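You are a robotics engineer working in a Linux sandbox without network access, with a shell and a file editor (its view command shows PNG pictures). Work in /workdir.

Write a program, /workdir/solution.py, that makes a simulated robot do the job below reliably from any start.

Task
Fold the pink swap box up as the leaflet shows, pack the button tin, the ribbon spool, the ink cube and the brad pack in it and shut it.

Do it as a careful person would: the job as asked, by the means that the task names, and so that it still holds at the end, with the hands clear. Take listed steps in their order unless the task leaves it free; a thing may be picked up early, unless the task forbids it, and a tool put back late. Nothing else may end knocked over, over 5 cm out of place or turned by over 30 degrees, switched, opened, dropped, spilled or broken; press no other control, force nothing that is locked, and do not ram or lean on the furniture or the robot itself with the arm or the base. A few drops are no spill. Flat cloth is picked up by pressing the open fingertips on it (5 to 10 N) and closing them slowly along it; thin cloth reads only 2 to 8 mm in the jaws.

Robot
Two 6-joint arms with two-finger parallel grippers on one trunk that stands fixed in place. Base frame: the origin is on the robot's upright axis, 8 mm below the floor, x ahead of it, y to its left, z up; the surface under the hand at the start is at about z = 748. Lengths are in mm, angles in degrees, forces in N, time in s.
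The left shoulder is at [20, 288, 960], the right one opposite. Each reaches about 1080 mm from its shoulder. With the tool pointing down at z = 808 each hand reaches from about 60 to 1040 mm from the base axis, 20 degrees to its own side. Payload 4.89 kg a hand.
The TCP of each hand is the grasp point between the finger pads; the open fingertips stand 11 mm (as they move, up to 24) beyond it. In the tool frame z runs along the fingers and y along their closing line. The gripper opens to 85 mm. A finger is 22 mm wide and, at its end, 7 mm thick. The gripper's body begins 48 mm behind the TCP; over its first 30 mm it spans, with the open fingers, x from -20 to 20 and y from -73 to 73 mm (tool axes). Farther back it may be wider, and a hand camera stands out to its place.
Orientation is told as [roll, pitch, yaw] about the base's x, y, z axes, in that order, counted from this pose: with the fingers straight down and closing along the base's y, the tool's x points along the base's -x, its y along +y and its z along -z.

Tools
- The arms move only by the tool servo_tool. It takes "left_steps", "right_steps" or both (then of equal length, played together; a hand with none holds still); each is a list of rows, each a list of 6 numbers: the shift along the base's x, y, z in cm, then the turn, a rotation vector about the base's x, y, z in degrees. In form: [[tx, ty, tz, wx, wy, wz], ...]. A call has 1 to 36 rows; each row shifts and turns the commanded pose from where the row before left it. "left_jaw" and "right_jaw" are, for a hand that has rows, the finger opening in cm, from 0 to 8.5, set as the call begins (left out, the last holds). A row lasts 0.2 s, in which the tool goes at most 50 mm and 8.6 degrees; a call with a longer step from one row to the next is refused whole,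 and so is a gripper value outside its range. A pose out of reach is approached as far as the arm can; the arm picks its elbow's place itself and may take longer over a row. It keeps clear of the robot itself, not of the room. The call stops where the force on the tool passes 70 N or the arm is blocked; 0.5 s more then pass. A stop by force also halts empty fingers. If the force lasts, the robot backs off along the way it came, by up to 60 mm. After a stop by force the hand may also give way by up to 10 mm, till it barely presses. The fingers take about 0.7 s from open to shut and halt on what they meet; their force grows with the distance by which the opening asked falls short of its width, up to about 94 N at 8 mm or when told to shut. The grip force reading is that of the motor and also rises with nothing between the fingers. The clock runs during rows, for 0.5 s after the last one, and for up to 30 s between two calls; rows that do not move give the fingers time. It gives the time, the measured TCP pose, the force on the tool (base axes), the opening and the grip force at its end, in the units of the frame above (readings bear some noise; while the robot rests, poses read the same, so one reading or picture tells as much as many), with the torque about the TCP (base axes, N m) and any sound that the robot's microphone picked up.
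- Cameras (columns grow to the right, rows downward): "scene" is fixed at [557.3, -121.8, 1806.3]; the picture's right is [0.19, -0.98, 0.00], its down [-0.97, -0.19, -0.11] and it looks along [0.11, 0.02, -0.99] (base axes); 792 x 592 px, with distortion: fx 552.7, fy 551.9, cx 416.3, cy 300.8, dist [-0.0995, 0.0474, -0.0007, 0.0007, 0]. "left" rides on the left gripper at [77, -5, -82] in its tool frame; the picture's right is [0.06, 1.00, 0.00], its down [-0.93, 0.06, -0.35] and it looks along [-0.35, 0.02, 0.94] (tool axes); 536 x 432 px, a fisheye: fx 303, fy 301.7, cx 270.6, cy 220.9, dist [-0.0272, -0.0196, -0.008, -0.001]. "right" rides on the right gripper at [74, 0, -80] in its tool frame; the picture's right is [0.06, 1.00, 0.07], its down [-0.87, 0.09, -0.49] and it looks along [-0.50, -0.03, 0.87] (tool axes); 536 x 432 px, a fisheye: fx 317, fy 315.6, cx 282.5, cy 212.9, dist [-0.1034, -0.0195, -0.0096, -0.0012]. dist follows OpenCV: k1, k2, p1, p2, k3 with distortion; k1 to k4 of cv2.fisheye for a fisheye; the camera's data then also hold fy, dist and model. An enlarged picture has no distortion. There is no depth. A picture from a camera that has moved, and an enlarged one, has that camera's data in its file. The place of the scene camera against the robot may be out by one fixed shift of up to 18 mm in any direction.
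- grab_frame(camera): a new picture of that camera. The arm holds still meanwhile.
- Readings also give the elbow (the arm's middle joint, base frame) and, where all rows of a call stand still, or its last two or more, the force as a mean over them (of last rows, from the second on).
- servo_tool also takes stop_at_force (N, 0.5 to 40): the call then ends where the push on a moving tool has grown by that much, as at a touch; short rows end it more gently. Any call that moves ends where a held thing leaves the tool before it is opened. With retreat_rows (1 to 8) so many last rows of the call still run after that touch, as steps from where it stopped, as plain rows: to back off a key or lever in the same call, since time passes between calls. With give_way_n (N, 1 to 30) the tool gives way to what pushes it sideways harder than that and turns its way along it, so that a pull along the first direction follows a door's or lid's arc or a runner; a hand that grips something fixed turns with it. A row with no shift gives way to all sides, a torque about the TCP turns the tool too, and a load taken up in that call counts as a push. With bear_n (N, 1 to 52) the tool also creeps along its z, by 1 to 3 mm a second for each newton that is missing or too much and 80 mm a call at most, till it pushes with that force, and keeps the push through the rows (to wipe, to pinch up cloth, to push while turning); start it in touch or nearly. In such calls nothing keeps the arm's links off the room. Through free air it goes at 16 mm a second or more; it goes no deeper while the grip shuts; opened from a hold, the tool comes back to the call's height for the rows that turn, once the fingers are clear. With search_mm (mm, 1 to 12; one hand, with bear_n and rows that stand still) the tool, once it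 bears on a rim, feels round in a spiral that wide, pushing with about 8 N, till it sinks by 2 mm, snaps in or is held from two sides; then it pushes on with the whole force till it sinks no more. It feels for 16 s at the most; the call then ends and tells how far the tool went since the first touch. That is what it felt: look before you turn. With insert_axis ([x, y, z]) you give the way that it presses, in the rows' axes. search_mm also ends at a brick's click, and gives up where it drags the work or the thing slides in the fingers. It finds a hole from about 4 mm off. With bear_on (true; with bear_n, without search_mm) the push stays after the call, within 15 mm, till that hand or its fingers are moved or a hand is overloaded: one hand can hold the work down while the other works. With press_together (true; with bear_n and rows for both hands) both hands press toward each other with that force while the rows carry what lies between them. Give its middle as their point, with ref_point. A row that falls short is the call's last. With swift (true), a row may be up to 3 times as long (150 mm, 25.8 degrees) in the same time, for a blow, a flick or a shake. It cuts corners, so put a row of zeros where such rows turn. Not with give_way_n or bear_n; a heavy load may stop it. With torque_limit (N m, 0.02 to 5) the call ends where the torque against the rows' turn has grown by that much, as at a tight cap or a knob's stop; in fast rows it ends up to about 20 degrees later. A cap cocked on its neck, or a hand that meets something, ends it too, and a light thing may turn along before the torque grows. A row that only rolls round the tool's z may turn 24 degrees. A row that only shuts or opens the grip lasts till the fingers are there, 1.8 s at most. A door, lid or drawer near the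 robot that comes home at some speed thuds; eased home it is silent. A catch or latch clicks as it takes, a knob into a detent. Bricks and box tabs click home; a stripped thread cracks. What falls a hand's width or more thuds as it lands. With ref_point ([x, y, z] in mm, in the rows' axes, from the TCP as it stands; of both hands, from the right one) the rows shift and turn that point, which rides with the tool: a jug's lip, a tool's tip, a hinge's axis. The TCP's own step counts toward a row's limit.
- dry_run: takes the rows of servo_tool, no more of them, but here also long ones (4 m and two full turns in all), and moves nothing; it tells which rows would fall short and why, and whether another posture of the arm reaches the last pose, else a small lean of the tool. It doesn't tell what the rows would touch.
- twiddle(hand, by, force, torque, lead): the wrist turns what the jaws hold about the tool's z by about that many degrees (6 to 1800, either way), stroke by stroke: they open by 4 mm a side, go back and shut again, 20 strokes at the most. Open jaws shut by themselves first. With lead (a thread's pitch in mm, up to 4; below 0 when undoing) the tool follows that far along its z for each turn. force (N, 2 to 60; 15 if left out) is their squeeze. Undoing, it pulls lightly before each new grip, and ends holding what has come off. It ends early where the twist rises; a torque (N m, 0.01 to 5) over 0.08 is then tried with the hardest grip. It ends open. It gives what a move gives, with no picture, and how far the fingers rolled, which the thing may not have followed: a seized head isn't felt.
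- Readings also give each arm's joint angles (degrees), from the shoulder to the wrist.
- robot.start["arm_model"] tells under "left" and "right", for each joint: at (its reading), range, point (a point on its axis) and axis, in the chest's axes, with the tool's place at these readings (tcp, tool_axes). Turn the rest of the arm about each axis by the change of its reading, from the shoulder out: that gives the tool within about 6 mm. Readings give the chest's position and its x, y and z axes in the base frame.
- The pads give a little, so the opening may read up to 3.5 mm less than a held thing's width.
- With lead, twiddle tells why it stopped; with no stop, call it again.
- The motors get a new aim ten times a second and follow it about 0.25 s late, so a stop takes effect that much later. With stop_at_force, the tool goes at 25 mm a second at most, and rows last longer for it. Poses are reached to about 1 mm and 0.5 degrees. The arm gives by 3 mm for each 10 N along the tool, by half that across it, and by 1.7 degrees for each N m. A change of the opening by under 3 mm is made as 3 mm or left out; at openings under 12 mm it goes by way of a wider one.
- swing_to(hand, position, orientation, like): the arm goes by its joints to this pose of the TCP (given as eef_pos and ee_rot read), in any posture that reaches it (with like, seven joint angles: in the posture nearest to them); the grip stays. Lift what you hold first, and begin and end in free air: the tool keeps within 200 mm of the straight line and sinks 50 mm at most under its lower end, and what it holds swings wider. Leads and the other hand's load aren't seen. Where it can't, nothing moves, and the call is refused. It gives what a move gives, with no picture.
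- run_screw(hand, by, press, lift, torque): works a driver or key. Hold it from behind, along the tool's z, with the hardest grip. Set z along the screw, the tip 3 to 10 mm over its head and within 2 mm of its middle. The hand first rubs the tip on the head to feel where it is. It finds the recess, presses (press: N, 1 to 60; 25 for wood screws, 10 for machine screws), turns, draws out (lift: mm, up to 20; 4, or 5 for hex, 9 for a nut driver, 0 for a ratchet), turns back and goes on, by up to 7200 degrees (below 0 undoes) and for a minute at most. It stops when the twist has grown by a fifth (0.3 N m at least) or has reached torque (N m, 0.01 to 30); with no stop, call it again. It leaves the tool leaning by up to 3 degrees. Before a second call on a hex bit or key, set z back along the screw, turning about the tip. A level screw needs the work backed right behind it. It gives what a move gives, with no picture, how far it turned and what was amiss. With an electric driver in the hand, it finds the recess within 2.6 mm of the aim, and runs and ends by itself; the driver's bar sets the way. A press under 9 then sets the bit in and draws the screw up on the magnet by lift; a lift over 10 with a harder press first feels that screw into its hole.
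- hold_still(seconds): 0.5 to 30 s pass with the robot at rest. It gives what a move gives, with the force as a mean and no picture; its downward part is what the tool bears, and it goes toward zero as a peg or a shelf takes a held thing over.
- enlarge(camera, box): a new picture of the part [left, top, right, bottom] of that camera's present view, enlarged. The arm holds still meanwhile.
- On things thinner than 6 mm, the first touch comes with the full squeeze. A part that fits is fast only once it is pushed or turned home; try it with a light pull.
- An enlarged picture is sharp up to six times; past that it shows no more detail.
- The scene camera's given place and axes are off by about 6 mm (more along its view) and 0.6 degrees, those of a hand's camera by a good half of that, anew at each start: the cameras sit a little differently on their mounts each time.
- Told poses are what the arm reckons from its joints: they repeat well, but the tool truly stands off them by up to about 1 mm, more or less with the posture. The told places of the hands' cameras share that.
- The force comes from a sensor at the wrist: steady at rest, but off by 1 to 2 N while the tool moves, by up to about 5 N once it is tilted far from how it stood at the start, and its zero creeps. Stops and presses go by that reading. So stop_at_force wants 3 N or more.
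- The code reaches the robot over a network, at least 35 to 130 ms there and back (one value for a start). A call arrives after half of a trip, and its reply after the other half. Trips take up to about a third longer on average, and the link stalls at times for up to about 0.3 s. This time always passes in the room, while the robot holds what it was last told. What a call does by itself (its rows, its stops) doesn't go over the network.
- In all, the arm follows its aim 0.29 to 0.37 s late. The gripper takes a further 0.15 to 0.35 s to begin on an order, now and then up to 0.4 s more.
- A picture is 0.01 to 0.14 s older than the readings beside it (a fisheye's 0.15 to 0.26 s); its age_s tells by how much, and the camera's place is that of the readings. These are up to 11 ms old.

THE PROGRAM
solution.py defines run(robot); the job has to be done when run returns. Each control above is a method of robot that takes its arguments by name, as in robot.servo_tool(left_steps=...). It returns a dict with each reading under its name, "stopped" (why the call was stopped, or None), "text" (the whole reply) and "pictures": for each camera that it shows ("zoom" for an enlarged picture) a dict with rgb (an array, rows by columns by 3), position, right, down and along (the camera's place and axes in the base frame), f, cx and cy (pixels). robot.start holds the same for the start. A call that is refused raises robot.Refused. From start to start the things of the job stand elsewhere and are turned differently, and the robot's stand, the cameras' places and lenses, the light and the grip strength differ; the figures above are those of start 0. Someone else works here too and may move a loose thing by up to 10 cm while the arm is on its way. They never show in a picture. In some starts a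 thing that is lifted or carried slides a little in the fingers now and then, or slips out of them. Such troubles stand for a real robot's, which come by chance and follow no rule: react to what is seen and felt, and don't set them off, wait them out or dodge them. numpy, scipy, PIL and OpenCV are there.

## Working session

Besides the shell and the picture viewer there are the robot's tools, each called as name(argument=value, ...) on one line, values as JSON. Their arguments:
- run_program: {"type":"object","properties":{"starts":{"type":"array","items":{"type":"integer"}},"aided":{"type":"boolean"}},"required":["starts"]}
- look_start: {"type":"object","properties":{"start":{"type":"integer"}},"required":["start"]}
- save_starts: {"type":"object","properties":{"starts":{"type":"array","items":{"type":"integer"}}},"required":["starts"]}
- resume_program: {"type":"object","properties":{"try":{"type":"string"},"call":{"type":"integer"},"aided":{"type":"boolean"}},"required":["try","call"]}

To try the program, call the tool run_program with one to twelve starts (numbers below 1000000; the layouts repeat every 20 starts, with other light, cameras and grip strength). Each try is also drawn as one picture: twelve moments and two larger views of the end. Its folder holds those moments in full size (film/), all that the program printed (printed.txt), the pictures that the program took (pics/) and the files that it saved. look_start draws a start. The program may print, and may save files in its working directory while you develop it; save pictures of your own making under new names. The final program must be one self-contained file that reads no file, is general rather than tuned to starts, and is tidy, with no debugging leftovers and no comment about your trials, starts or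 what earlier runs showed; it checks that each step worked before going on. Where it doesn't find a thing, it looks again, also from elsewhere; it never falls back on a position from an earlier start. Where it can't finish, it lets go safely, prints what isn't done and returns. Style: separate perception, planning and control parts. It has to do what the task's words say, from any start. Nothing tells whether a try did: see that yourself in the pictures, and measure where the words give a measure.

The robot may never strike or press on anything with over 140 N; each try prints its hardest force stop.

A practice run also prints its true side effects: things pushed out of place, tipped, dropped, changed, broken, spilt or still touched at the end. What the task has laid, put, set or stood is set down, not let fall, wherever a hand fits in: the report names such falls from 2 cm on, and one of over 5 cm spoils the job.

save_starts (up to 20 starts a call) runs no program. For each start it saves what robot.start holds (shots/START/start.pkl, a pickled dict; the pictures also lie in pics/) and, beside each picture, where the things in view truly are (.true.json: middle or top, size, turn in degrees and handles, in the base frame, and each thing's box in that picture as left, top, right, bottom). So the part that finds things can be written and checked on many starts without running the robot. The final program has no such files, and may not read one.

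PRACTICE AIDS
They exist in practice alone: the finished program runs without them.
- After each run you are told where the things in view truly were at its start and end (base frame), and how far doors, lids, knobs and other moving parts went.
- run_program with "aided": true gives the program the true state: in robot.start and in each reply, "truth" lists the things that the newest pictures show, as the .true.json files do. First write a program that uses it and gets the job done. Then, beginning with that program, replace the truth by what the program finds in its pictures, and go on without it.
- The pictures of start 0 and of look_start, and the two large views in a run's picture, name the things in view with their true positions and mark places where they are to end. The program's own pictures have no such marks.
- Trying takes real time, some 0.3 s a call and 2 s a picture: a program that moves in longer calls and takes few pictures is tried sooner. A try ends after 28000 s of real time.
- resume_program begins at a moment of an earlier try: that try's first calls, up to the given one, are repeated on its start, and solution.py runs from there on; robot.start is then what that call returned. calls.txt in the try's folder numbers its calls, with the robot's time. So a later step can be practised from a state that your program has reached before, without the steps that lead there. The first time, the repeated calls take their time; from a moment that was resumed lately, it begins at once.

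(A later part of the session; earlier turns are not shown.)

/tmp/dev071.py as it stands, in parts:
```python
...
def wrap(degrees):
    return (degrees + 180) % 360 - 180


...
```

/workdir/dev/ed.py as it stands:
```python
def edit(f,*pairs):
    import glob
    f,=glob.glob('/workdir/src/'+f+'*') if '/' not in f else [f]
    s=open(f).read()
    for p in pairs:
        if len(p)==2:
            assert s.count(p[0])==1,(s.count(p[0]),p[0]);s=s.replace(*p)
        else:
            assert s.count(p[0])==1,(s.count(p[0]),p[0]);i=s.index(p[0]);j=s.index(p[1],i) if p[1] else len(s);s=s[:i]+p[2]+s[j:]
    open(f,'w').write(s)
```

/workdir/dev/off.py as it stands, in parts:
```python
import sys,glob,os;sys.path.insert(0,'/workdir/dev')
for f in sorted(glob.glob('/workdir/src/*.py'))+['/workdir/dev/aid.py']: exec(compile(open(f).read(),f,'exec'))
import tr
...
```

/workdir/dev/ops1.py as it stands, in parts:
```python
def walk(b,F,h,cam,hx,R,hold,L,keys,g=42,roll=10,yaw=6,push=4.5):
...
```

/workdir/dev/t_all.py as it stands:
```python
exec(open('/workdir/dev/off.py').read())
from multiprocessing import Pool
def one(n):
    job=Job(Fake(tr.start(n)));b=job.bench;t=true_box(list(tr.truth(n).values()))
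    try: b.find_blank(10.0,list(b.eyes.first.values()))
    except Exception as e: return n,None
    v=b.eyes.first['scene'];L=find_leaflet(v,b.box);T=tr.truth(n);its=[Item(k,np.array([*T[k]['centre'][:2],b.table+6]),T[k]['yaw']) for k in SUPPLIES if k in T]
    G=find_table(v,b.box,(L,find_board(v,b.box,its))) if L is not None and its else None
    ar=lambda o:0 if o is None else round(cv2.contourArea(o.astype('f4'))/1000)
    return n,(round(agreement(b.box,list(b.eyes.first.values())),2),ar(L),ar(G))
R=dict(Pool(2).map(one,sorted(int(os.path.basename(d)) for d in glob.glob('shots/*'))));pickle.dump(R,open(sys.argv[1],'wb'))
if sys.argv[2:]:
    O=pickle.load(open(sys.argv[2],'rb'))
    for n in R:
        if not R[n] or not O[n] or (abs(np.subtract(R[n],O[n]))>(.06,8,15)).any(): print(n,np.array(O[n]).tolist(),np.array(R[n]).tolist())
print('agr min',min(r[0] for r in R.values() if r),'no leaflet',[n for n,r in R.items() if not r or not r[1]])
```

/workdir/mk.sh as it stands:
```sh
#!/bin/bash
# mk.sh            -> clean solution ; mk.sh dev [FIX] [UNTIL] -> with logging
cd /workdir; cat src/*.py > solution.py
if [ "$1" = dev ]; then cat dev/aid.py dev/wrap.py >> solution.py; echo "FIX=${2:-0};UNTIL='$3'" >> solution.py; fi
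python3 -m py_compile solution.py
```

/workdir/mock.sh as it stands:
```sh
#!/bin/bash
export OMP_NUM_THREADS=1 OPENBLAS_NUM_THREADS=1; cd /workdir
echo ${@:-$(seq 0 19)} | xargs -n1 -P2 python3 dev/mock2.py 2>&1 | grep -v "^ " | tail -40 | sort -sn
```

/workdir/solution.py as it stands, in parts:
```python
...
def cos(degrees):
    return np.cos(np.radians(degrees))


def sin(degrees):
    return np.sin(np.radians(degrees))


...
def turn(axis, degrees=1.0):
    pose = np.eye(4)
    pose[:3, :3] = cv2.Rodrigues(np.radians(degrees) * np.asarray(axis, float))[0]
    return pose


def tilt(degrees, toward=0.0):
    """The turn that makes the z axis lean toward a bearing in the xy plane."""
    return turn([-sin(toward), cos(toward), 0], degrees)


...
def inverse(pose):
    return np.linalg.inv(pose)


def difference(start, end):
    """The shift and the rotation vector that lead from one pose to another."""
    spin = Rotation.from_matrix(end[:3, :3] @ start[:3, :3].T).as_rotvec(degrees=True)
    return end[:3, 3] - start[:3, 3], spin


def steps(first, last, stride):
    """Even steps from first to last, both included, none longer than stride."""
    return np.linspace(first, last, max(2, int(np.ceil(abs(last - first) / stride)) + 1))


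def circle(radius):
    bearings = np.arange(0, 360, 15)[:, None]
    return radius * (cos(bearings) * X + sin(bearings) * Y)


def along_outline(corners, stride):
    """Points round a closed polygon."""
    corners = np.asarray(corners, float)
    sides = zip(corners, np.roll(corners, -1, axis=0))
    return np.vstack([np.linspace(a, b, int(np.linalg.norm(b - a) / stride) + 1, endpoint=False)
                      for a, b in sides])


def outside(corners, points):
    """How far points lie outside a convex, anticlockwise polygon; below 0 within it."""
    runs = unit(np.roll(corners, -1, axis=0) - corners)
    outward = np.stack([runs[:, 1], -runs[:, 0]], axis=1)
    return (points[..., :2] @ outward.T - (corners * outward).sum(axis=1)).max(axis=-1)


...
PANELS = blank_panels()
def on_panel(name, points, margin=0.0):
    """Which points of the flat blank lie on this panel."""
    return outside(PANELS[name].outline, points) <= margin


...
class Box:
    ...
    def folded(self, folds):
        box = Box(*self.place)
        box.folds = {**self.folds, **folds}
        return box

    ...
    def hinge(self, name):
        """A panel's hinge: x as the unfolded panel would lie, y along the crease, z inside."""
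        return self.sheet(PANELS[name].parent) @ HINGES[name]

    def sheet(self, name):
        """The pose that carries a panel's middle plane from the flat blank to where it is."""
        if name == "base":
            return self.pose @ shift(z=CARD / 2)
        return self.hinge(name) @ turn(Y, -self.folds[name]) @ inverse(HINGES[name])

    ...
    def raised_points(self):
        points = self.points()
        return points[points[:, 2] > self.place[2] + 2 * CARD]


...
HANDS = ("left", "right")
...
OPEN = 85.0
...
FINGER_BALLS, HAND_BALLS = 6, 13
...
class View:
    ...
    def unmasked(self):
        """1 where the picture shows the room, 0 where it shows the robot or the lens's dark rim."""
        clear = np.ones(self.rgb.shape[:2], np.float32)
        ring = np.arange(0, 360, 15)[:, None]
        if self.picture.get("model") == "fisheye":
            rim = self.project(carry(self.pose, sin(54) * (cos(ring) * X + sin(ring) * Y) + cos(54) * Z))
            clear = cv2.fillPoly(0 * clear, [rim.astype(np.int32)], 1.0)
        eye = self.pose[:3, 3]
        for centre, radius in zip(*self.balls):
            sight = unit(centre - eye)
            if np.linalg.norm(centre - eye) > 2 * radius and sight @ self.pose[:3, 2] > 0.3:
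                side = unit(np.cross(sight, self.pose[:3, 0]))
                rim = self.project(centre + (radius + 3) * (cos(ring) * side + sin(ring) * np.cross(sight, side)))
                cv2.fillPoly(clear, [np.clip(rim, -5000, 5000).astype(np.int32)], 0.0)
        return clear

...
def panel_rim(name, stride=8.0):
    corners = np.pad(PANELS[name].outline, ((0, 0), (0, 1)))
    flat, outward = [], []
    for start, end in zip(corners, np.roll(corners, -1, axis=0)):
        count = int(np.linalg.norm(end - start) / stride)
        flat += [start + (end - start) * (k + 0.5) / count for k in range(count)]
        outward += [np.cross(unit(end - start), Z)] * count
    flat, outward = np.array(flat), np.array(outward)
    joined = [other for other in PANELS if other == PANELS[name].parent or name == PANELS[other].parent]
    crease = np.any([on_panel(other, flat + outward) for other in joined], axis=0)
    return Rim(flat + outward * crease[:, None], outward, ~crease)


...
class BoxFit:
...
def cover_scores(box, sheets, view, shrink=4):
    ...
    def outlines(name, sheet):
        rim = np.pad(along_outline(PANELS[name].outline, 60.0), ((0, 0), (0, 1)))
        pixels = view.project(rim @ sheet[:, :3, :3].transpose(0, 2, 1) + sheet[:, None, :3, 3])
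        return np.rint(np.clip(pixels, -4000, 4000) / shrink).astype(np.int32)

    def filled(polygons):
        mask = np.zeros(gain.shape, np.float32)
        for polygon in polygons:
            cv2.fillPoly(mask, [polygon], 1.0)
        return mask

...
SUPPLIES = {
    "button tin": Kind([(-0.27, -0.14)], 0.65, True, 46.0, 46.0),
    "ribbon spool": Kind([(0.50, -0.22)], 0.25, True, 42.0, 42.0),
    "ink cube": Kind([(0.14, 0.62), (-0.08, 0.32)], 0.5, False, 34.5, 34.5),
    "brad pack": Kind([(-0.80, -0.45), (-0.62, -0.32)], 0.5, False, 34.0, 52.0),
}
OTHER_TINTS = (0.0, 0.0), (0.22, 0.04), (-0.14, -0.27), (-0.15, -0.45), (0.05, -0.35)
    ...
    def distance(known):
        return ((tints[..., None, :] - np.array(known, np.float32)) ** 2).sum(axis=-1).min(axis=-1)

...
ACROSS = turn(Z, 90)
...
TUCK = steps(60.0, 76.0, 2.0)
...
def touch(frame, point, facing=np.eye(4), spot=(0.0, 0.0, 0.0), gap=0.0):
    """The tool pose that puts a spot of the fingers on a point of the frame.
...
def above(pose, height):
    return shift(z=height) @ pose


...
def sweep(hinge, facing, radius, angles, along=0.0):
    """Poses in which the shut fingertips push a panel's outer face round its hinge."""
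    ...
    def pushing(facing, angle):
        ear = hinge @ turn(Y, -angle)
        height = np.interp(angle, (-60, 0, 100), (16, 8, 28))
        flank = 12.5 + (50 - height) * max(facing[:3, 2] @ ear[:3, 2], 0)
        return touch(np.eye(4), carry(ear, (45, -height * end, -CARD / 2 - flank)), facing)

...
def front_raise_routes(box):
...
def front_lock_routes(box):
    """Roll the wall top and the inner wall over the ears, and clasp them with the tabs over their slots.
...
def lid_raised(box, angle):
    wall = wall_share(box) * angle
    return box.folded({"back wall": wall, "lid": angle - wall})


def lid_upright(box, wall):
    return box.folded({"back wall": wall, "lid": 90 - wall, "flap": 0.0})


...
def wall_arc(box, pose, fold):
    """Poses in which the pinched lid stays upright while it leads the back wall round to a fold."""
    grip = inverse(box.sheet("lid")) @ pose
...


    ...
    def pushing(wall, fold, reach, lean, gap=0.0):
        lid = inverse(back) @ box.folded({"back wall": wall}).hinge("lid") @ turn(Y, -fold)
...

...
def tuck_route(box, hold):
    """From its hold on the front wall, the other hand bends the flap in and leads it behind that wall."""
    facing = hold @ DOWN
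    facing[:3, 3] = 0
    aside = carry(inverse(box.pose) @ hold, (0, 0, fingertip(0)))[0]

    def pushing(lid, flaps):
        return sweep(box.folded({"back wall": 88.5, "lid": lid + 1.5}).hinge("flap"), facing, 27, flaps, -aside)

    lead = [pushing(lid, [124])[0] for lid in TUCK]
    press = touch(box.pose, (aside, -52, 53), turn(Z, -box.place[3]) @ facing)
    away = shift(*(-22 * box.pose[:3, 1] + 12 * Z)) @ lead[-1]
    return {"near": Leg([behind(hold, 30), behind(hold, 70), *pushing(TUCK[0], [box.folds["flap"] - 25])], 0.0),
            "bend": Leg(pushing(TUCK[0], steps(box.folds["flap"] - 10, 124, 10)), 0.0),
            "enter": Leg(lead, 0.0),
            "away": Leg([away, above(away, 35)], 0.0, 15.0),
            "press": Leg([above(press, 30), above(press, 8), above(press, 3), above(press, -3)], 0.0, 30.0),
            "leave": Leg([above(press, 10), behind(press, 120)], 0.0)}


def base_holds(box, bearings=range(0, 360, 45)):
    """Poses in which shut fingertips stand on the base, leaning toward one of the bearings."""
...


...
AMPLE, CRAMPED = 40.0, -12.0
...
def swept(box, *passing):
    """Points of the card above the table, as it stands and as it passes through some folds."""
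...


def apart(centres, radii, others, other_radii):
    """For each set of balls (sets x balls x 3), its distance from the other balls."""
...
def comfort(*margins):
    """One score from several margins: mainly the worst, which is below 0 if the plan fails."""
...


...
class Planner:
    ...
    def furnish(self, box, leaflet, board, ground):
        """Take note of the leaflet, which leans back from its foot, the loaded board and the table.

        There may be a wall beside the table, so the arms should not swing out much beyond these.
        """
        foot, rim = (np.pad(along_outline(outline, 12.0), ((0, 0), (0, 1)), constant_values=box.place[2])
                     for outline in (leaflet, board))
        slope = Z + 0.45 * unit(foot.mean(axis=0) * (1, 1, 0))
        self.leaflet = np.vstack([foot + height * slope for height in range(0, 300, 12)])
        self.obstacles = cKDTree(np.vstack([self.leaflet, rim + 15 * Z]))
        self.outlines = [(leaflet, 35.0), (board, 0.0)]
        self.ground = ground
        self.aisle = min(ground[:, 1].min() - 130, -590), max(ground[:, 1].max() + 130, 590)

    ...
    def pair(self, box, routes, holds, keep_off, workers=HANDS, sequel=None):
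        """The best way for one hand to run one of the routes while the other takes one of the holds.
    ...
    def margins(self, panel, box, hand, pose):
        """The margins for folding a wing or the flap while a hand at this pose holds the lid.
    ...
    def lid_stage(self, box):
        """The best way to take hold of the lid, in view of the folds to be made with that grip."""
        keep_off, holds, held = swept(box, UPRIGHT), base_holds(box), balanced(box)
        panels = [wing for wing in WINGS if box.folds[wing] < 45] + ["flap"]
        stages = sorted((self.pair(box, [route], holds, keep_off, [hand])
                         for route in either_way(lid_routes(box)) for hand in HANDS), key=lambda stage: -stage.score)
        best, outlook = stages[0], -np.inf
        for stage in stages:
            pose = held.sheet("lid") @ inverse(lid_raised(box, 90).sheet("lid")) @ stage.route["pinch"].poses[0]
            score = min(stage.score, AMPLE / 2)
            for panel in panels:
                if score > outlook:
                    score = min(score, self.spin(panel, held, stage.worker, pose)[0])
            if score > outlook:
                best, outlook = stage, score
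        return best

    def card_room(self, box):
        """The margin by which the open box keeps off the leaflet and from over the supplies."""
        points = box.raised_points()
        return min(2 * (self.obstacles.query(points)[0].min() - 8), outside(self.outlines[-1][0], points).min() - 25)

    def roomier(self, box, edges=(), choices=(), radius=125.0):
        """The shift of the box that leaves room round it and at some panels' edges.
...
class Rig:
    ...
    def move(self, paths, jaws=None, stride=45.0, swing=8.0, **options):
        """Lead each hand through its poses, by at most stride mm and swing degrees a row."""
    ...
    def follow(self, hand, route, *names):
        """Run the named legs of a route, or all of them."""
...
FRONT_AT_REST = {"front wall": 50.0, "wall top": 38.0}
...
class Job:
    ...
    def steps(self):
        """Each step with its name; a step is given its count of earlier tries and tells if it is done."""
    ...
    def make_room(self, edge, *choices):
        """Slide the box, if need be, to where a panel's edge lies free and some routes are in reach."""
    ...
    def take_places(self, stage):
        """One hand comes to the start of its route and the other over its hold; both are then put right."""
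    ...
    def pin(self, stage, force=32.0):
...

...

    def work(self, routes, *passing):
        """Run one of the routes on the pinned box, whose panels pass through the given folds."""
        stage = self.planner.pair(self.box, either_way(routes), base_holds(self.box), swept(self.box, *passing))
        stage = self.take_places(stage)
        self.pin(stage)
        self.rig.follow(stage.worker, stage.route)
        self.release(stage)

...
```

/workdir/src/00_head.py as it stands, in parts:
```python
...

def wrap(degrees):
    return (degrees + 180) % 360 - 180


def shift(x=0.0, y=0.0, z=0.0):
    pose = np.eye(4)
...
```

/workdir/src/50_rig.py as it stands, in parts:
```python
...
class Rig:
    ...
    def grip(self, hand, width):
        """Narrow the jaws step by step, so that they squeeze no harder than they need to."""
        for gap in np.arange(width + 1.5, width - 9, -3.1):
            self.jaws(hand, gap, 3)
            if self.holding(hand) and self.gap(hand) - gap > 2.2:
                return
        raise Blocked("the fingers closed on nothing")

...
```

```bash
cd /workdir && sed -i 's/np.arange(width + 1.5, width - 9, -3.1)/np.arange(width + 1.5, width - 12, -3.1)/' src/50_rig.py && ./mk.sh && awk 'length>110' solution.py | wc -l; awk 'length>100' solution.py | wc -l; awk 'length>120' solution.py | wc -l; python3 -m pyflakes solution.py 2>&1 | head; python3 - <<'E'
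import ast,re,collections
s=open('/workdir/solution.py').read();t=ast.parse(s);W=collections.Counter(re.findall(r'\w+',s))
names=[n.name for n in ast.walk(t) if isinstance(n,(ast.FunctionDef,ast.ClassDef))]+[x.id for n in t.body if isinstance(n,ast.Assign) for g in n.targets for x in ast.walk(g) if isinstance(x,ast.Name)]
print('unused',[n for n in names if W[n]<2])
for f in ast.walk(t):
    if isinstance(f,ast.FunctionDef):
        used={x.id for x in ast.walk(f) if isinstance(x,ast.Name) and isinstance(x.ctx,ast.Load)}
        u=[a.arg for a in f.args.args if a.arg not in used and a.arg!='self']+[x.id for x in ast.walk(f) if isinstance(x,ast.Name) and isinstance(x.ctx,ast.Store) and x.id not in used and x.id!='_']
        if u: print(f.name,u)
attrs=collections.Counter((x.attr,type(x.ctx).__name__) for x in ast.walk(t) if isinstance(x,ast.Attribute))
print([a for a,c in attrs if c=='Store' and not attrs[a,'Load']])
E
cat src/10*
```

```text
29
114
3
python3.13: No module named pyflakes
unused ['wrap']
raise_side ['tries']
square_side ['tries']
raise_front ['tries']
shape_lid ['tries']
shut ['tries']
[]
# ======================================================================================
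# Model of the box
# ======================================================================================

CARD = 3.0
SIDES = ("left side", "right side")
EARS = ("left front ear", "left back ear", "right front ear", "right back ear")
WINGS = ("left wing", "right wing")
FRONT = ("front wall", "wall top", "inner wall")
TRAY = SIDES + EARS + FRONT

# In the flat blank x runs to its right side and y to the lid, from the middle of the base.
# A panel leaves its hinge along its bearing and ends at its length.
Panel = namedtuple("Panel", "parent hinge bearing length outline")


def blank_panels():
    def mirrored(points):
        return [(-x, y) for x, y in reversed(points)]

    middle = {
        "base": (None, 0.0, 0, 0.0, [(91.5, -81.5), (91.5, 81.5)]),
        "front wall": ("base", -81.5, -90, 50.2, [(92.5, -131.7), (92.5, -81.5)]),
        "wall top": ("front wall", -131.7, -90, 6.6, [(89.0, -138.3), (89.5, -131.7)]),
        "inner wall": ("wall top", -138.3, -90, 47.2, [(85.4, -185.5), (89.0, -138.3)]),
        "back wall": ("base", 81.5, 90, 50.3, [(92.5, 81.5), (92.5, 131.8)]),
        "lid": ("back wall", 131.8, 90, 152.8, [(87.0, 131.8), (87.0, 284.6)]),
        "flap": ("lid", 284.6, 90, 42.2, [(82.5, 284.6), (70.0, 326.8)]),
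    }
    ear = [(95.5, 78.3), (139.7, 78.3), (139.7, 118.5), (129.5, 137.4), (95.5, 137.4)]
    wing = [(87.0, 138.0), (96.0, 139.3), (103.5, 144.0), (111.0, 153.0), (121.0, 168.0),
            (129.2, 184.0), (129.2, 261.5), (87.0, 279.0)]
    side = [(91.5, -78.3), (141.8, -78.3), (141.8, 78.3), (91.5, 78.3)]
    paired = {
        "side": ("base", (91.5, 0.0), 0, 50.3, side),
        "front ear": ("side", (91.5, -78.3), -90, 59.1, [(x, -y) for x, y in reversed(ear)]),
        "back ear": ("side", (91.5, 78.3), 90, 59.1, ear),
        "wing": ("lid", (87.0, 220.0), 0, 42.2, wing),
    }
    panels = {name: Panel(parent, (0.0, y), bearing, length, np.array(half + mirrored(half)))
              for name, (parent, y, bearing, length, half) in middle.items()}
    for name, (parent, (x, y), bearing, length, outline) in paired.items():
        left, right = SIDES if parent == "side" else (parent, parent)
        panels["left " + name] = Panel(left, (-x, y), 180 - bearing, length,
                                       np.array(mirrored(outline)))
        panels["right " + name] = Panel(right, (x, y), bearing, length, np.array(outline))
    return panels


PANELS = blank_panels()


def on_panel(name, points, margin=0.0):
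    """Which points of the flat blank lie on this panel."""
    return outside(PANELS[name].outline, points) <= margin


def panel_points(name, stride=12.0):
    corners = PANELS[name].outline
    low, high = corners.min(axis=0), corners.max(axis=0)
    grid = np.mgrid[low[0]:high[0]:stride, low[1]:high[1]:stride].reshape(2, -1).T
    points = np.vstack([grid[on_panel(name, grid, -stride / 3)], along_outline(corners, stride)])
    return np.column_stack([points, np.zeros(len(points))])


PANEL_POINTS = {name: panel_points(name) for name in PANELS}
HINGES = {name: shift(*panel.hinge) @ turn(Z, panel.bearing) for name, panel in PANELS.items()}


class Box:
    """Where the box stands (x, y, table height, yaw) and how far each panel is folded."""

    def __init__(self, x, y, z, yaw):
        self.place = np.array([x, y, z, yaw], float)
        self.folds = {name: 0.0 for name in PANELS if name != "base"}

    @property
    def pose(self):
        return shift(*self.place[:3]) @ turn(Z, self.place[3])

    def folded(self, folds):
        box = Box(*self.place)
        box.folds = {**self.folds, **folds}
        return box

    def moved(self, x=0.0, y=0.0, yaw=0.0):
        box = self.folded({})
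        box.place += x, y, 0.0, yaw
        return box

    def hinge(self, name):
        """A panel's hinge: x as the unfolded panel would lie, y along the crease, z inside."""
        return self.sheet(PANELS[name].parent) @ HINGES[name]

    def sheet(self, name):
        """The pose that carries a panel's middle plane from the flat blank to where it is."""
        if name == "base":
            return self.pose @ shift(z=CARD / 2)
        return self.hinge(name) @ turn(Y, -self.folds[name]) @ inverse(HINGES[name])

    def reach(self, name, radius=None):
        """How far out from the base and how high a panel's end, or a point on its way, stands."""
        point = carry(self.sheet(name) @ HINGES[name], (radius or PANELS[name].length) * X)
        while PANELS[name].parent != "base":
            name = PANELS[name].parent
        out, _, height = carry(inverse(self.hinge(name)), point)
        return out, height + CARD / 2

    def points(self, names=PANELS):
        return np.vstack([carry(self.sheet(name), PANEL_POINTS[name]) for name in names])

    def raised_points(self):
        points = self.points()
        return points[points[:, 2] > self.place[2] + 2 * CARD]


# ======================================================================================
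# Model of the arms
# ======================================================================================

HANDS = ("left", "right")
OTHER = {"left": "right", "right": "left"}
OPEN = 85.0
HALF_WIDTH, THICKNESS = 11.0, 7.0
FINGER_BALLS, HAND_BALLS = 6, 13


def fingertip(gap):
    """How far the fingertips stand beyond the TCP at this opening."""
    return float(np.interp(gap, [0, 20, 40, 60, 75, 85], [23.7, 23.9, 22.2, 18.8, 14.8, 11.0]))


def gripper_balls(gap):
    """Balls (x, y, z, radius) in the tool frame that stand for the gripper and the last link."""
    tip = fingertip(gap)
    finger = [(gap / 2 + 2, tip - 11, 11), (gap / 2 + 3, tip - 28, 11), (gap / 2 + 17, tip - 54, 20),
              (42 + gap / 8, -58, 22)]
    balls = [(0, side * y, z, radius) for y, z, radius in finger for side in (-1, 1)]
    balls += [(78, 0, -92, 26), (45, 0, -100, 20), (-45, 0, -92, 22)]
    balls += [(0, 0, z, 42) for z in (-85, -120, -160, -200, -240, -270)]
    return np.array(balls, float)


class Arm:
    """Kinematics of one six-joint arm in its elbow-up posture; the right mirrors the left."""

    UPPER, FORE, OFFSET, WRIST, TOOL, TRUNK = 425.0, 392.0, 133.7, 100.0, 242.0, 190.0

    def __init__(self, hand, start):
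        model = start["arm_model"][hand]
        self.shoulder = np.add(start["chest position"], model["point"][0])
        self.limits = np.delete(np.array(model["range"]), 2, axis=0)
        self.mirror = np.array([1.0, 1.0 if hand == "left" else -1.0, 1.0])

    def solve(self, poses):
        """Joint angles, the spare reach and the links' places for an array of poses."""
        poses = np.asarray(poses)
        along, camera = poses[..., :3, 2] * self.mirror, poses[..., :3, 0] * self.mirror
        wrist = (poses[..., :3, 3] - self.shoulder) * self.mirror - self.TOOL * along
        radius = np.maximum(np.hypot(wrist[..., 0], wrist[..., 1]), self.OFFSET)
        swing = -atan2(wrist[..., 1], wrist[..., 0]) - np.degrees(np.arcsin(self.OFFSET / radius))
        ahead = np.stack([cos(swing), -sin(swing), 0 * swing], axis=-1)
        across = np.cross(Z, ahead)
        link = unit(np.cross(along, across))
        knee = wrist - self.WRIST * link
        out, up = (knee * ahead).sum(-1), knee[..., 2]
        span = np.hypot(out, up)
        bend = (span ** 2 - self.UPPER ** 2 - self.FORE ** 2) / (2 * self.UPPER * self.FORE)
        bend = np.degrees(np.arccos(np.clip(bend, -1, 1)))
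        rise = atan2(out, up) - atan2(self.FORE * sin(bend), self.UPPER + self.FORE * cos(bend))
        nod = rise + bend + atan2(link[..., 2], (link * ahead).sum(-1))
        wag = np.degrees(np.arccos(np.clip(-(along * across).sum(-1), -1, 1)))
        roll = atan2((np.cross(link, camera) * along).sum(-1), -(link * camera).sum(-1))
        spare = np.minimum(self.UPPER + self.FORE - span, radius - self.TRUNK)
        elbow = self.UPPER * (sin(rise)[..., None] * ahead + cos(rise)[..., None] * Z)
        joints = np.stack([swing, rise, bend, nod, wag, roll], axis=-1)
        return joints, spare, (elbow, knee, link, across)

    def orientation(self, joints):
        swing, rise, bend, nod, wag, roll = joints
        pose = (turn(Z, -swing) @ turn(Y, rise + bend - nod) @ turn(X, wag - 90) @ turn(Z, roll)
                @ DOWN)
        flip = np.diag([*self.mirror, 1.0])
        return flip @ pose @ flip

    def ease(self, poses):
        """The least margin (mm or degrees) to the arm's limits along a path; below 0 it fails."""
        joints, spare, _ = self.solve(poses)
        margin = np.minimum(joints - self.limits[:, 0], self.limits[:, 1] - joints).min(axis=-1) - 4
        margin = np.minimum(margin, 72 - np.abs(joints[..., 4] - 90))
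        margin = np.minimum(margin, spare - 8).min(axis=-1)
        leap = np.abs(np.diff(joints, axis=-2, prepend=joints[..., :1, :])).max(axis=(-1, -2))
        return np.where(leap > 150, np.minimum(margin, -50.0), margin)

    def balls(self, poses, gap):
        """Centres and radii of the balls that stand for the whole arm at each pose."""
        poses = np.asarray(poses)
        elbow, knee, link, across = self.solve(poses)[2]
        end = knee + self.OFFSET * across
        links = [(knee + d * link, 42) for d in (50, 0, -25)]
        links += [(knee + d * across, 42) for d in (60, 110, 155)]
        links += [(end + (elbow - end) * k / 7 - 7 * across, 44 + 3 * k) for k in range(1, 8)]
        links += [(elbow * k / 4 - 138 * across, 70) for k in range(5)]
        centres = np.stack([centre for centre, _ in links], axis=-2) * self.mirror + self.shoulder
        own = gripper_balls(gap)
        hand = np.einsum("...ij,kj->...ki", poses[..., :3, :3], own[:, :3]) + poses[..., None, :3, 3]
        return (np.concatenate([hand, centres], axis=-2),
                np.concatenate([own[:, 3], [radius for _, radius in links]]))

    def glide(self, start, end, count):
        """A straight way on which the tool turns the way round that the joints allow."""
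        first, last = self.solve([start, end])[0]
        return [shift(*(start + k * (end - start))[:3, 3]) @ self.orientation(first + k * (last - first))
                for k in np.arange(1, count + 1) / count]
```

```bash
cd /workdir && python3 - <<'E'
exec(open('dev/ed.py').read())
edit('00',("""def wrap(degrees):
    return (degrees + 180) % 360 - 180


""",""))
s=open('dev/aid.py').read();open('dev/aid.py','w').write("\ndef wrap(d): return (d+180)%360-180\n"+s)
E
awk 'length>110 {print substr(FILENAME,5,2) ":" $0}' src/*.py
```

```text
20:                rim = self.project(centre + (radius + 3) * (cos(ring) * side + sin(ring) * np.cross(sight, side)))
21:        columns = np.full(len(flat), list(PANELS).index(name)), flat, place, across * np.sign(face), along, edge
21:    gain = gain * (1 - filled(outlines(name, box.sheet(name)[None])[0] for name in PANELS if name not in sheets))
21:    surprise = np.array([max(abs(shape.folds[name] - box.folds[name]) for name in ranges) for shape in shapes])
21:                corners = view.cast(carry(shape.sheet(name), np.pad(panel.outline, ((0, 0), (0, 1)))), box.place[2])
21:                cv2.fillPoly(shadow, [np.rint((corners - box.place[:3])[:, 1::-1] / cell + 90).astype(np.int32)], 1.0)
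22:    nearest = np.argmin([distance(kind.tints) for kind in SUPPLIES.values()] + [distance(OTHER_TINTS)], axis=0)
22:        on_paper = np.median(pinkness[ring]) < 0.38 and np.median(light[ring]) > 1.25 * np.median(light[patch])
22:        flock = max((np.vstack(list(itertools.compress(patches, row))) for row in linked), key=len, default=[])
30:    return [lid_upright(box, wall).sheet("lid") @ grip for wall in steps(box.folds["back wall"], fold, 15)[1:]]
30:        return touch(back, (out + clear, 0, max(height, 55)), tilt(lean) @ ACROSS, (0, OPEN / 2 + 12, depth), OPEN)
30:        return sweep(box.folded({"back wall": 88.5, "lid": lid + 1.5}).hinge("flap"), facing, 27, flaps, -aside)
30:    return {"near": Leg([behind(hold, 30), behind(hold, 70), *pushing(TUCK[0], [box.folds["flap"] - 25])], 0.0),
30:    return np.array([touch(box.pose, (x, -83, 53), turn(Z, -90) @ tilt(lean) @ ACROSS, (0, -2, 0)) @ turn(Z, roll)
40:    return np.minimum(margins.min(axis=0), AMPLE) + 0.05 * (np.minimum(margins, 2 * AMPLE) - 2 * AMPLE).mean(axis=0)
40:            free = 3 * (card.query(centres[:, :3, :HAND_BALLS], distance_upper_bound=90)[0] - radii[:HAND_BALLS]).min(axis=(1, 2))
40:                         for route in either_way(lid_routes(box)) for hand in HANDS), key=lambda stage: -stage.score)
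40:            pose = held.sheet("lid") @ inverse(lid_raised(box, 90).sheet("lid")) @ stage.route["pinch"].poses[0]
40:        return min(2 * (self.obstacles.query(points)[0].min() - 8), outside(self.outlines[-1][0], points).min() - 25)
40:            passing = [outside(outline, card + part * moves[:, None]).min(axis=1) for part in (0.2, 0.4, 0.7, 1.0)]
40:        return moves[np.argmax(comfort(*margins) - strain / 3 - np.linalg.norm(moves, axis=1) / 8 - 4 * moves.any(axis=1))]
40:            score = comfort(reach, space, body, gap, apart(*parked, track, sizes)[0]) - cost - np.linalg.norm(difference(take, put)[1]) / 40
50:            tracks = {hand: [self.aims[hand]] * delay + tracks[hand] for hand, delay in zip(HANDS, (-lag, lag))}
50:        self.move({hand: [above(pose, height) for height in (8, 3, -2, -depth / 2, -depth, -depth)]}, {hand: 0.0})
50:                    self.move({hand: [clear, above(clear, max(table + self.CLEAR - clear[2, 3], 0))]}, stride=25.0)
60:        stage = self.planner.pair(self.box, either_way(routes), base_holds(self.box), swept(self.box, *passing))
60:        stage = self.planner.pair(self.box, either_way(routes), base_holds(self.box), swept(self.box, {side: 160}))
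60:        self.make_room("inner wall", front_raise_routes(self.box), front_lock_routes(self.box.folded(FRONT_AT_REST)))
60:        self.rig.move({hand: wall_arc(lid_upright(held, 90), above(top, 3), eased.folds["back wall"])}, stride=8.0)
```

```bash
cd /workdir && cp -r src /tmp/src_before_tidy && python3 - <<'E'
exec(open('dev/ed.py').read())
edit('00',("def along_outline(",'''def at_height(points, z=0.0):
    """Points of the xy plane as points in space."""
    return np.column_stack([points, np.full(len(points), z)])


def along_outline('''))
edit('10',("""    points = np.vstack([grid[on_panel(name, grid, -stride / 3)], along_outline(corners, stride)])
    return np.column_stack([points, np.zeros(len(points))])""","""    return at_height(np.vstack([grid[on_panel(name, grid, -stride / 3)], along_outline(corners, stride)]))"""))
edit('20',("""        ring = np.arange(0, 360, 15)[:, None]
""",""),
("sin(54) * (cos(ring) * X + sin(ring) * Y) + cos(54) * Z","circle(sin(54)) + cos(54) * Z"),
("centre + (radius + 3) * (cos(ring) * side + sin(ring) * np.cross(sight, side))","centre + circle(radius + 3) @ [side, np.cross(sight, side), sight]"))
edit('21',("np.pad(PANELS[name].outline, ((0, 0), (0, 1)))","at_height(PANELS[name].outline)"),
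("np.pad(along_outline(PANELS[name].outline, 60.0), ((0, 0), (0, 1)))","at_height(along_outline(PANELS[name].outline, 60.0))"),
("""        columns = np.full(len(flat), list(PANELS).index(name)), flat,""","""        panel = np.full(len(flat), list(PANELS).index(name))
        columns = panel, flat,"""),
("""    gain = gain * (1 - filled(outlines(name, box.sheet(name)[None])[0] for name in PANELS if name not in sheets))""",
"""    gain *= 1 - filled(outlines(name, box.sheet(name)[None])[0] for name in PANELS if name not in sheets)"""),
("""    surprise = np.array([max(abs(shape.folds[name] - box.folds[name]) for name in ranges) for shape in shapes])
    return shapes[(scores + 3 * np.exp(-(surprise / 12) ** 2)).argmax()]""",
"""    surprise = [max(abs(shape.folds[name] - box.folds[name]) for name in ranges) / 12 for shape in shapes]
    return shapes[(scores + 3 * np.exp(-np.square(surprise))).argmax()]"""),
("""np.pad(panel.outline, ((0, 0), (0, 1)))), box.place[2])
                cv2.fillPoly(shadow, [np.rint((corners - box.place[:3])[:, 1::-1] / cell + 90).astype(np.int32)], 1.0)""",
"""at_height(panel.outline)), box.place[2])
                cells = (corners - box.place[:3])[:, 1::-1] / cell + 90
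                cv2.fillPoly(shadow, [np.rint(cells).astype(np.int32)], 1.0)"""))
edit('22',("""    nearest = np.argmin([distance(kind.tints) for kind in SUPPLIES.values()] + [distance(OTHER_TINTS)], axis=0)
""","""    groups = [kind.tints for kind in SUPPLIES.values()] + [OTHER_TINTS]
    nearest = np.argmin([distance(known) for known in groups], axis=0)
"""),
("""        on_paper = np.median(pinkness[ring]) < 0.38 and np.median(light[ring]) > 1.25 * np.median(light[patch])
        if on_paper and card""","""        paler = np.median(light[ring]) > 1.25 * np.median(light[patch])
        if paler and np.median(pinkness[ring]) < 0.38 and card"""),
("""        flock = max((np.vstack(list(itertools.compress(patches, row))) for row in linked), key=len, default=[])
""","""        flocks = [np.vstack(list(itertools.compress(patches, row))) for row in linked]
        flock = max(flocks, key=len, default=[])
"""))
edit('30',("""    return [lid_upright(box, wall).sheet("lid") @ grip for wall in steps(box.folds["back wall"], fold, 15)[1:]]""",
"""    walls = steps(box.folds["back wall"], fold, 15)[1:]
    return [lid_upright(box, wall).sheet("lid") @ grip for wall in walls]"""),
("""        return touch(back, (out + clear, 0, max(height, 55)), tilt(lean) @ ACROSS, (0, OPEN / 2 + 12, depth), OPEN)""",
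"""        point = out + clear, 0, max(height, 55)
        return touch(back, point, tilt(lean) @ ACROSS, (0, OPEN / 2 + 12, depth), OPEN)"""),
("""        return sweep(box.folded({"back wall": 88.5, "lid": lid + 1.5}).hinge("flap"), facing, 27, flaps, -aside)
""","""        hinge = box.folded({"back wall": 88.5, "lid": lid + 1.5}).hinge("flap")
        return sweep(hinge, facing, 27, flaps, -aside)
"""),
("""    lead = [pushing(lid, [124])[0] for lid in TUCK]
""","""    rest, lead = box.folds["flap"], [pushing(lid, [124])[0] for lid in TUCK]
"""),
("""[box.folds["flap"] - 25]""","[rest - 25]"),("""steps(box.folds["flap"] - 10, 124""","steps(rest - 10, 124"),
("""(0, -2, 0)) @ turn(Z, roll)
                     for x, lean""","""(0, -2, 0))
                     @ turn(Z, roll) for x, lean"""))
edit('40',("""    return np.minimum(margins.min(axis=0), AMPLE) + 0.05 * (np.minimum(margins, 2 * AMPLE) - 2 * AMPLE).mean(axis=0)""",
"""    shortfall = np.maximum(2 * AMPLE - margins, 0).mean(axis=0)
    return np.minimum(margins.min(axis=0), AMPLE) - 0.05 * shortfall"""),
("""        foot, rim = (np.pad(along_outline(outline, 12.0), ((0, 0), (0, 1)), constant_values=box.place[2])
                     for outline in (leaflet, board))""","""        foot, rim = (at_height(along_outline(outline, 12.0), box.place[2]) for outline in (leaflet, board))"""),
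("""            free = 3 * (card.query(centres[:, :3, :HAND_BALLS], distance_upper_bound=90)[0] - radii[:HAND_BALLS]).min(axis=(1, 2))""",
"""            to_card = card.query(centres[:, :3, :HAND_BALLS], distance_upper_bound=90)[0]
            free = 3 * (to_card - radii[:HAND_BALLS]).min(axis=(1, 2))"""),
("""        stages = sorted((self.pair(box, [route], holds, keep_off, [hand])""","""            score = min(stage.score, AMPLE / 2)""",
"""        stages = [self.pair(box, [route], holds, keep_off, [hand])
                  for route in either_way(lid_routes(box)) for hand in HANDS]
        stages.sort(key=lambda stage: -stage.score)
        easing = held.sheet("lid") @ inverse(lid_raised(box, 90).sheet("lid"))
        best, outlook = stages[0], -np.inf
        for stage in stages:
            if stage.route is None:
                break
            pose = easing @ stage.route["pinch"].poses[0]
"""),
("""        points = box.raised_points()
        return min(2 * (self.obstacles.query(points)[0].min() - 8), outside(self.outlines[-1][0], points).min() - 25)""",
"""        points, (board, _) = box.raised_points(), self.outlines[-1]
        return min(2 * (self.obstacles.query(points)[0].min() - 8), outside(board, points).min() - 25)"""),
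("""            passing = [outside(outline, card + part * moves[:, None]).min(axis=1) for part in (0.2, 0.4, 0.7, 1.0)]""",
"""            passing = [outside(outline, card + part * moves[:, None]).min(axis=1)
                       for part in (0.2, 0.4, 0.7, 1.0)]"""),
("""        return moves[np.argmax(comfort(*margins) - strain / 3 - np.linalg.norm(moves, axis=1) / 8 - 4 * moves.any(axis=1))]""",
"""        effort = np.linalg.norm(moves, axis=1) / 8 + 4 * moves.any(axis=1)
        return moves[np.argmax(comfort(*margins) - strain / 3 - effort)]"""),
("""            score = comfort(reach, space, body, gap, apart(*parked, track, sizes)[0]) - cost - np.linalg.norm(difference(take, put)[1]) / 40""",
"""            cost += np.linalg.norm(difference(take, put)[1]) / 40
            score = comfort(reach, space, body, gap, apart(*parked, track, sizes)[0]) - cost"""))
edit('50',("""            tracks = {hand: [self.aims[hand]] * delay + tracks[hand] for hand, delay in zip(HANDS, (-lag, lag))}""",
"""            for hand, delay in zip(HANDS, (-lag, lag)):
                tracks[hand] = [self.aims[hand]] * delay + tracks[hand]"""),
("""        self.move({hand: [above(pose, height) for height in (8, 3, -2, -depth / 2, -depth, -depth)]}, {hand: 0.0})""",
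"""        heights = 8, 3, -2, -depth / 2, -depth, -depth
        self.move({hand: [above(pose, height) for height in heights]}, {hand: 0.0})"""),
("""                    self.move({hand: [clear, above(clear, max(table + self.CLEAR - clear[2, 3], 0))]}, stride=25.0)""",
"""                    rise = max(table + self.CLEAR - clear[2, 3], 0)
                    self.move({hand: [clear, above(clear, rise)]}, stride=25.0)"""))
edit('60',("""    def work(self, routes, *passing):""","""        self.pin(stage)
        self.rig.follow(stage.worker, stage.route)""",'''    def plan(self, routes, *passing):
        """The best way to run one of the routes while the box's panels pass through the given folds."""
        return self.planner.pair(self.box, either_way(routes), base_holds(self.box), swept(self.box, *passing))

    def work(self, routes, *passing):
        """Run one of the routes on the pinned box."""
        stage = self.take_places(self.plan(routes, *passing))
'''),
("""        stage = self.planner.pair(self.box, either_way(routes), base_holds(self.box), swept(self.box, {side: 160}))
        return min(stage.score, 20) - np.linalg.norm(self.planner.roomier(self.box, [side], [routes])) / 15""",
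"""        move = self.planner.roomier(self.box, [side], [routes])
        return min(self.plan(routes, {side: 160}).score, 20) - np.linalg.norm(move) / 15"""),
("""        self.make_room("inner wall", front_raise_routes(self.box), front_lock_routes(self.box.folded(FRONT_AT_REST)))""",
"""        raised = self.box.folded(FRONT_AT_REST)
        self.make_room("inner wall", front_raise_routes(self.box), front_lock_routes(raised))"""),
("""        self.rig.move({hand: wall_arc(lid_upright(held, 90), above(top, 3), eased.folds["back wall"])}, stride=8.0)""",
"""        back = wall_arc(lid_upright(held, 90), above(top, 3), eased.folds["back wall"])
        self.rig.move({hand: back}, stride=8.0)"""),
("""        return self.planner.pair(self.box, either_way(routes), base_holds(self.box), swept(self.box, *passing))""",
"""        holds, keep_off = base_holds(self.box), swept(self.box, *passing)
        return self.planner.pair(self.box, either_way(routes), holds, keep_off)"""))
E
./mk.sh && awk 'length>110' solution.py; grep -c "np.pad" solution.py; export OMP_NUM_THREADS=1 OPENBLAS_NUM_THREADS=1; python3 dev/t_items.py | grep -o "err max.*" | tr '\n' ' '; python3 dev/t_all.py /tmp/all2.pkl; ./mock.sh 1 8 17 18
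```

```text
0
err max 6.4 missed [] err max 5.8 missed [] err max 7.1 missed [] err max 12.0 missed [] err max 7.6 missed [] err max 8.2 missed [] err max 7.0 missed [] err max 7.4 missed [] agr min 0.76 no leaflet [111]
1 l37 l18 r39 l37 l37 l39 l36 l29 r36 r12 l37 l39 S15:39 S-135:35 S60:34 Fr39 Fr39 Fr39 Fr39 l36 | t=469 calls=214 pics=67 cpu=45
8 l37 D[-14  -5] r35 l39 l39 l37 r36 l39 r38 l37 l21 D[  5 -14] r38 r39 S45:38 S-135:36 S150:14 Fr39 Fr39 Fr39 Fr36 l21 | t=490 calls=228 pics=73 cpu=55
17 l35 D[-29 -69] l20 r39 l39 r39 l39 l36 l29 r36 r21 l38 l39 S75:38 S-165:35 S75:34 Fl37 Fl39 Fl39 Fl39 l36 | t=486 calls=221 pics=70 cpu=37
18 l22 D[  7 175] l35 l39 r39 l39 r38 r38 l35 l37 l7 r39 r39 S105:30 S-45:31 S-45:27 Fr39 Fr39 Fr39 Fr22 r36 | t=486 calls=221 pics=70 cpu=39
```

```bash
cd /workdir && ./mk.sh dev && wc -l solution.py src/* && cat q.sh && cat mk.sh
```

```text
  2399 solution.py
   112 src/00_head.py
   215 src/10_models.py
   103 src/20_see.py
   250 src/21_seebox.py
   143 src/22_seethings.py
   395 src/30_routes.py
   314 src/40_plan.py
   199 src/50_rig.py
    41 src/55_eyes.py
   514 src/60_job.py
  4685 total
#!/bin/bash
# condensed logs: only steps with retries / stops, plus key numbers
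for s in "$@"; do d=$(ls -d /workdir/runs/*_start$s | sort -V | tail -1); python3 - $d <<'P'
import sys,re
d=sys.argv[1];t=re.sub(r' +',' ',open(d+'/log.txt').read()).replace('[ ','[');S=t.split('\n#')[1:]
print('==',d.split('/')[-1],open(d+'/printed.txt').read().strip()[:90])
head=lambda s:s.split(' t=')[0].strip()
for i,s in enumerate(S):
    nxt=head(S[i+1]) if i+1<len(S) else ''
    retry=re.fullmatch(r'(raise_side \d|(?!raise_side)[a-z_ ]+) \d',nxt)
    odd=retry or 'BLOCKED' in s or 'None' in s or re.search(r'STOP@\d+ (?!.*left the tool)',s) or re.search(r'moved \[[^\]]*\d\d\.',s)
    if odd: print('#'+re.sub(r'\s*\n\s*',' ¶ ',s)[:900])
A=[float(x) for x in re.findall(r'\n L\d+[^\n]*? (0\.\d\d|1\.00) ',t)];G=[float(x) for x in re.findall(r' gl \S+ (\d\.\d\d)',t)]
print('  looks min',min(A,default=0),'glance min',min(G,default=0),'| squeezes',t.count(':squeeze'),'rocks',t.count('clasp+rock'),'| wings',re.findall(r'dwell \S+ \S+[^\n]*?([lr]w=1\d\d)',t),'| end',re.findall(r'\n L\d+([^\n]*)',t)[-1])
P
done
#!/bin/bash
# mk.sh            -> clean solution ; mk.sh dev [FIX] [UNTIL] -> with logging
cd /workdir; cat src/*.py > solution.py
if [ "$1" = dev ]; then cat dev/aid.py dev/wrap.py >> solution.py; echo "FIX=${2:-0};UNTIL='$3'" >> solution.py; fi
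python3 -m py_compile solution.py
```

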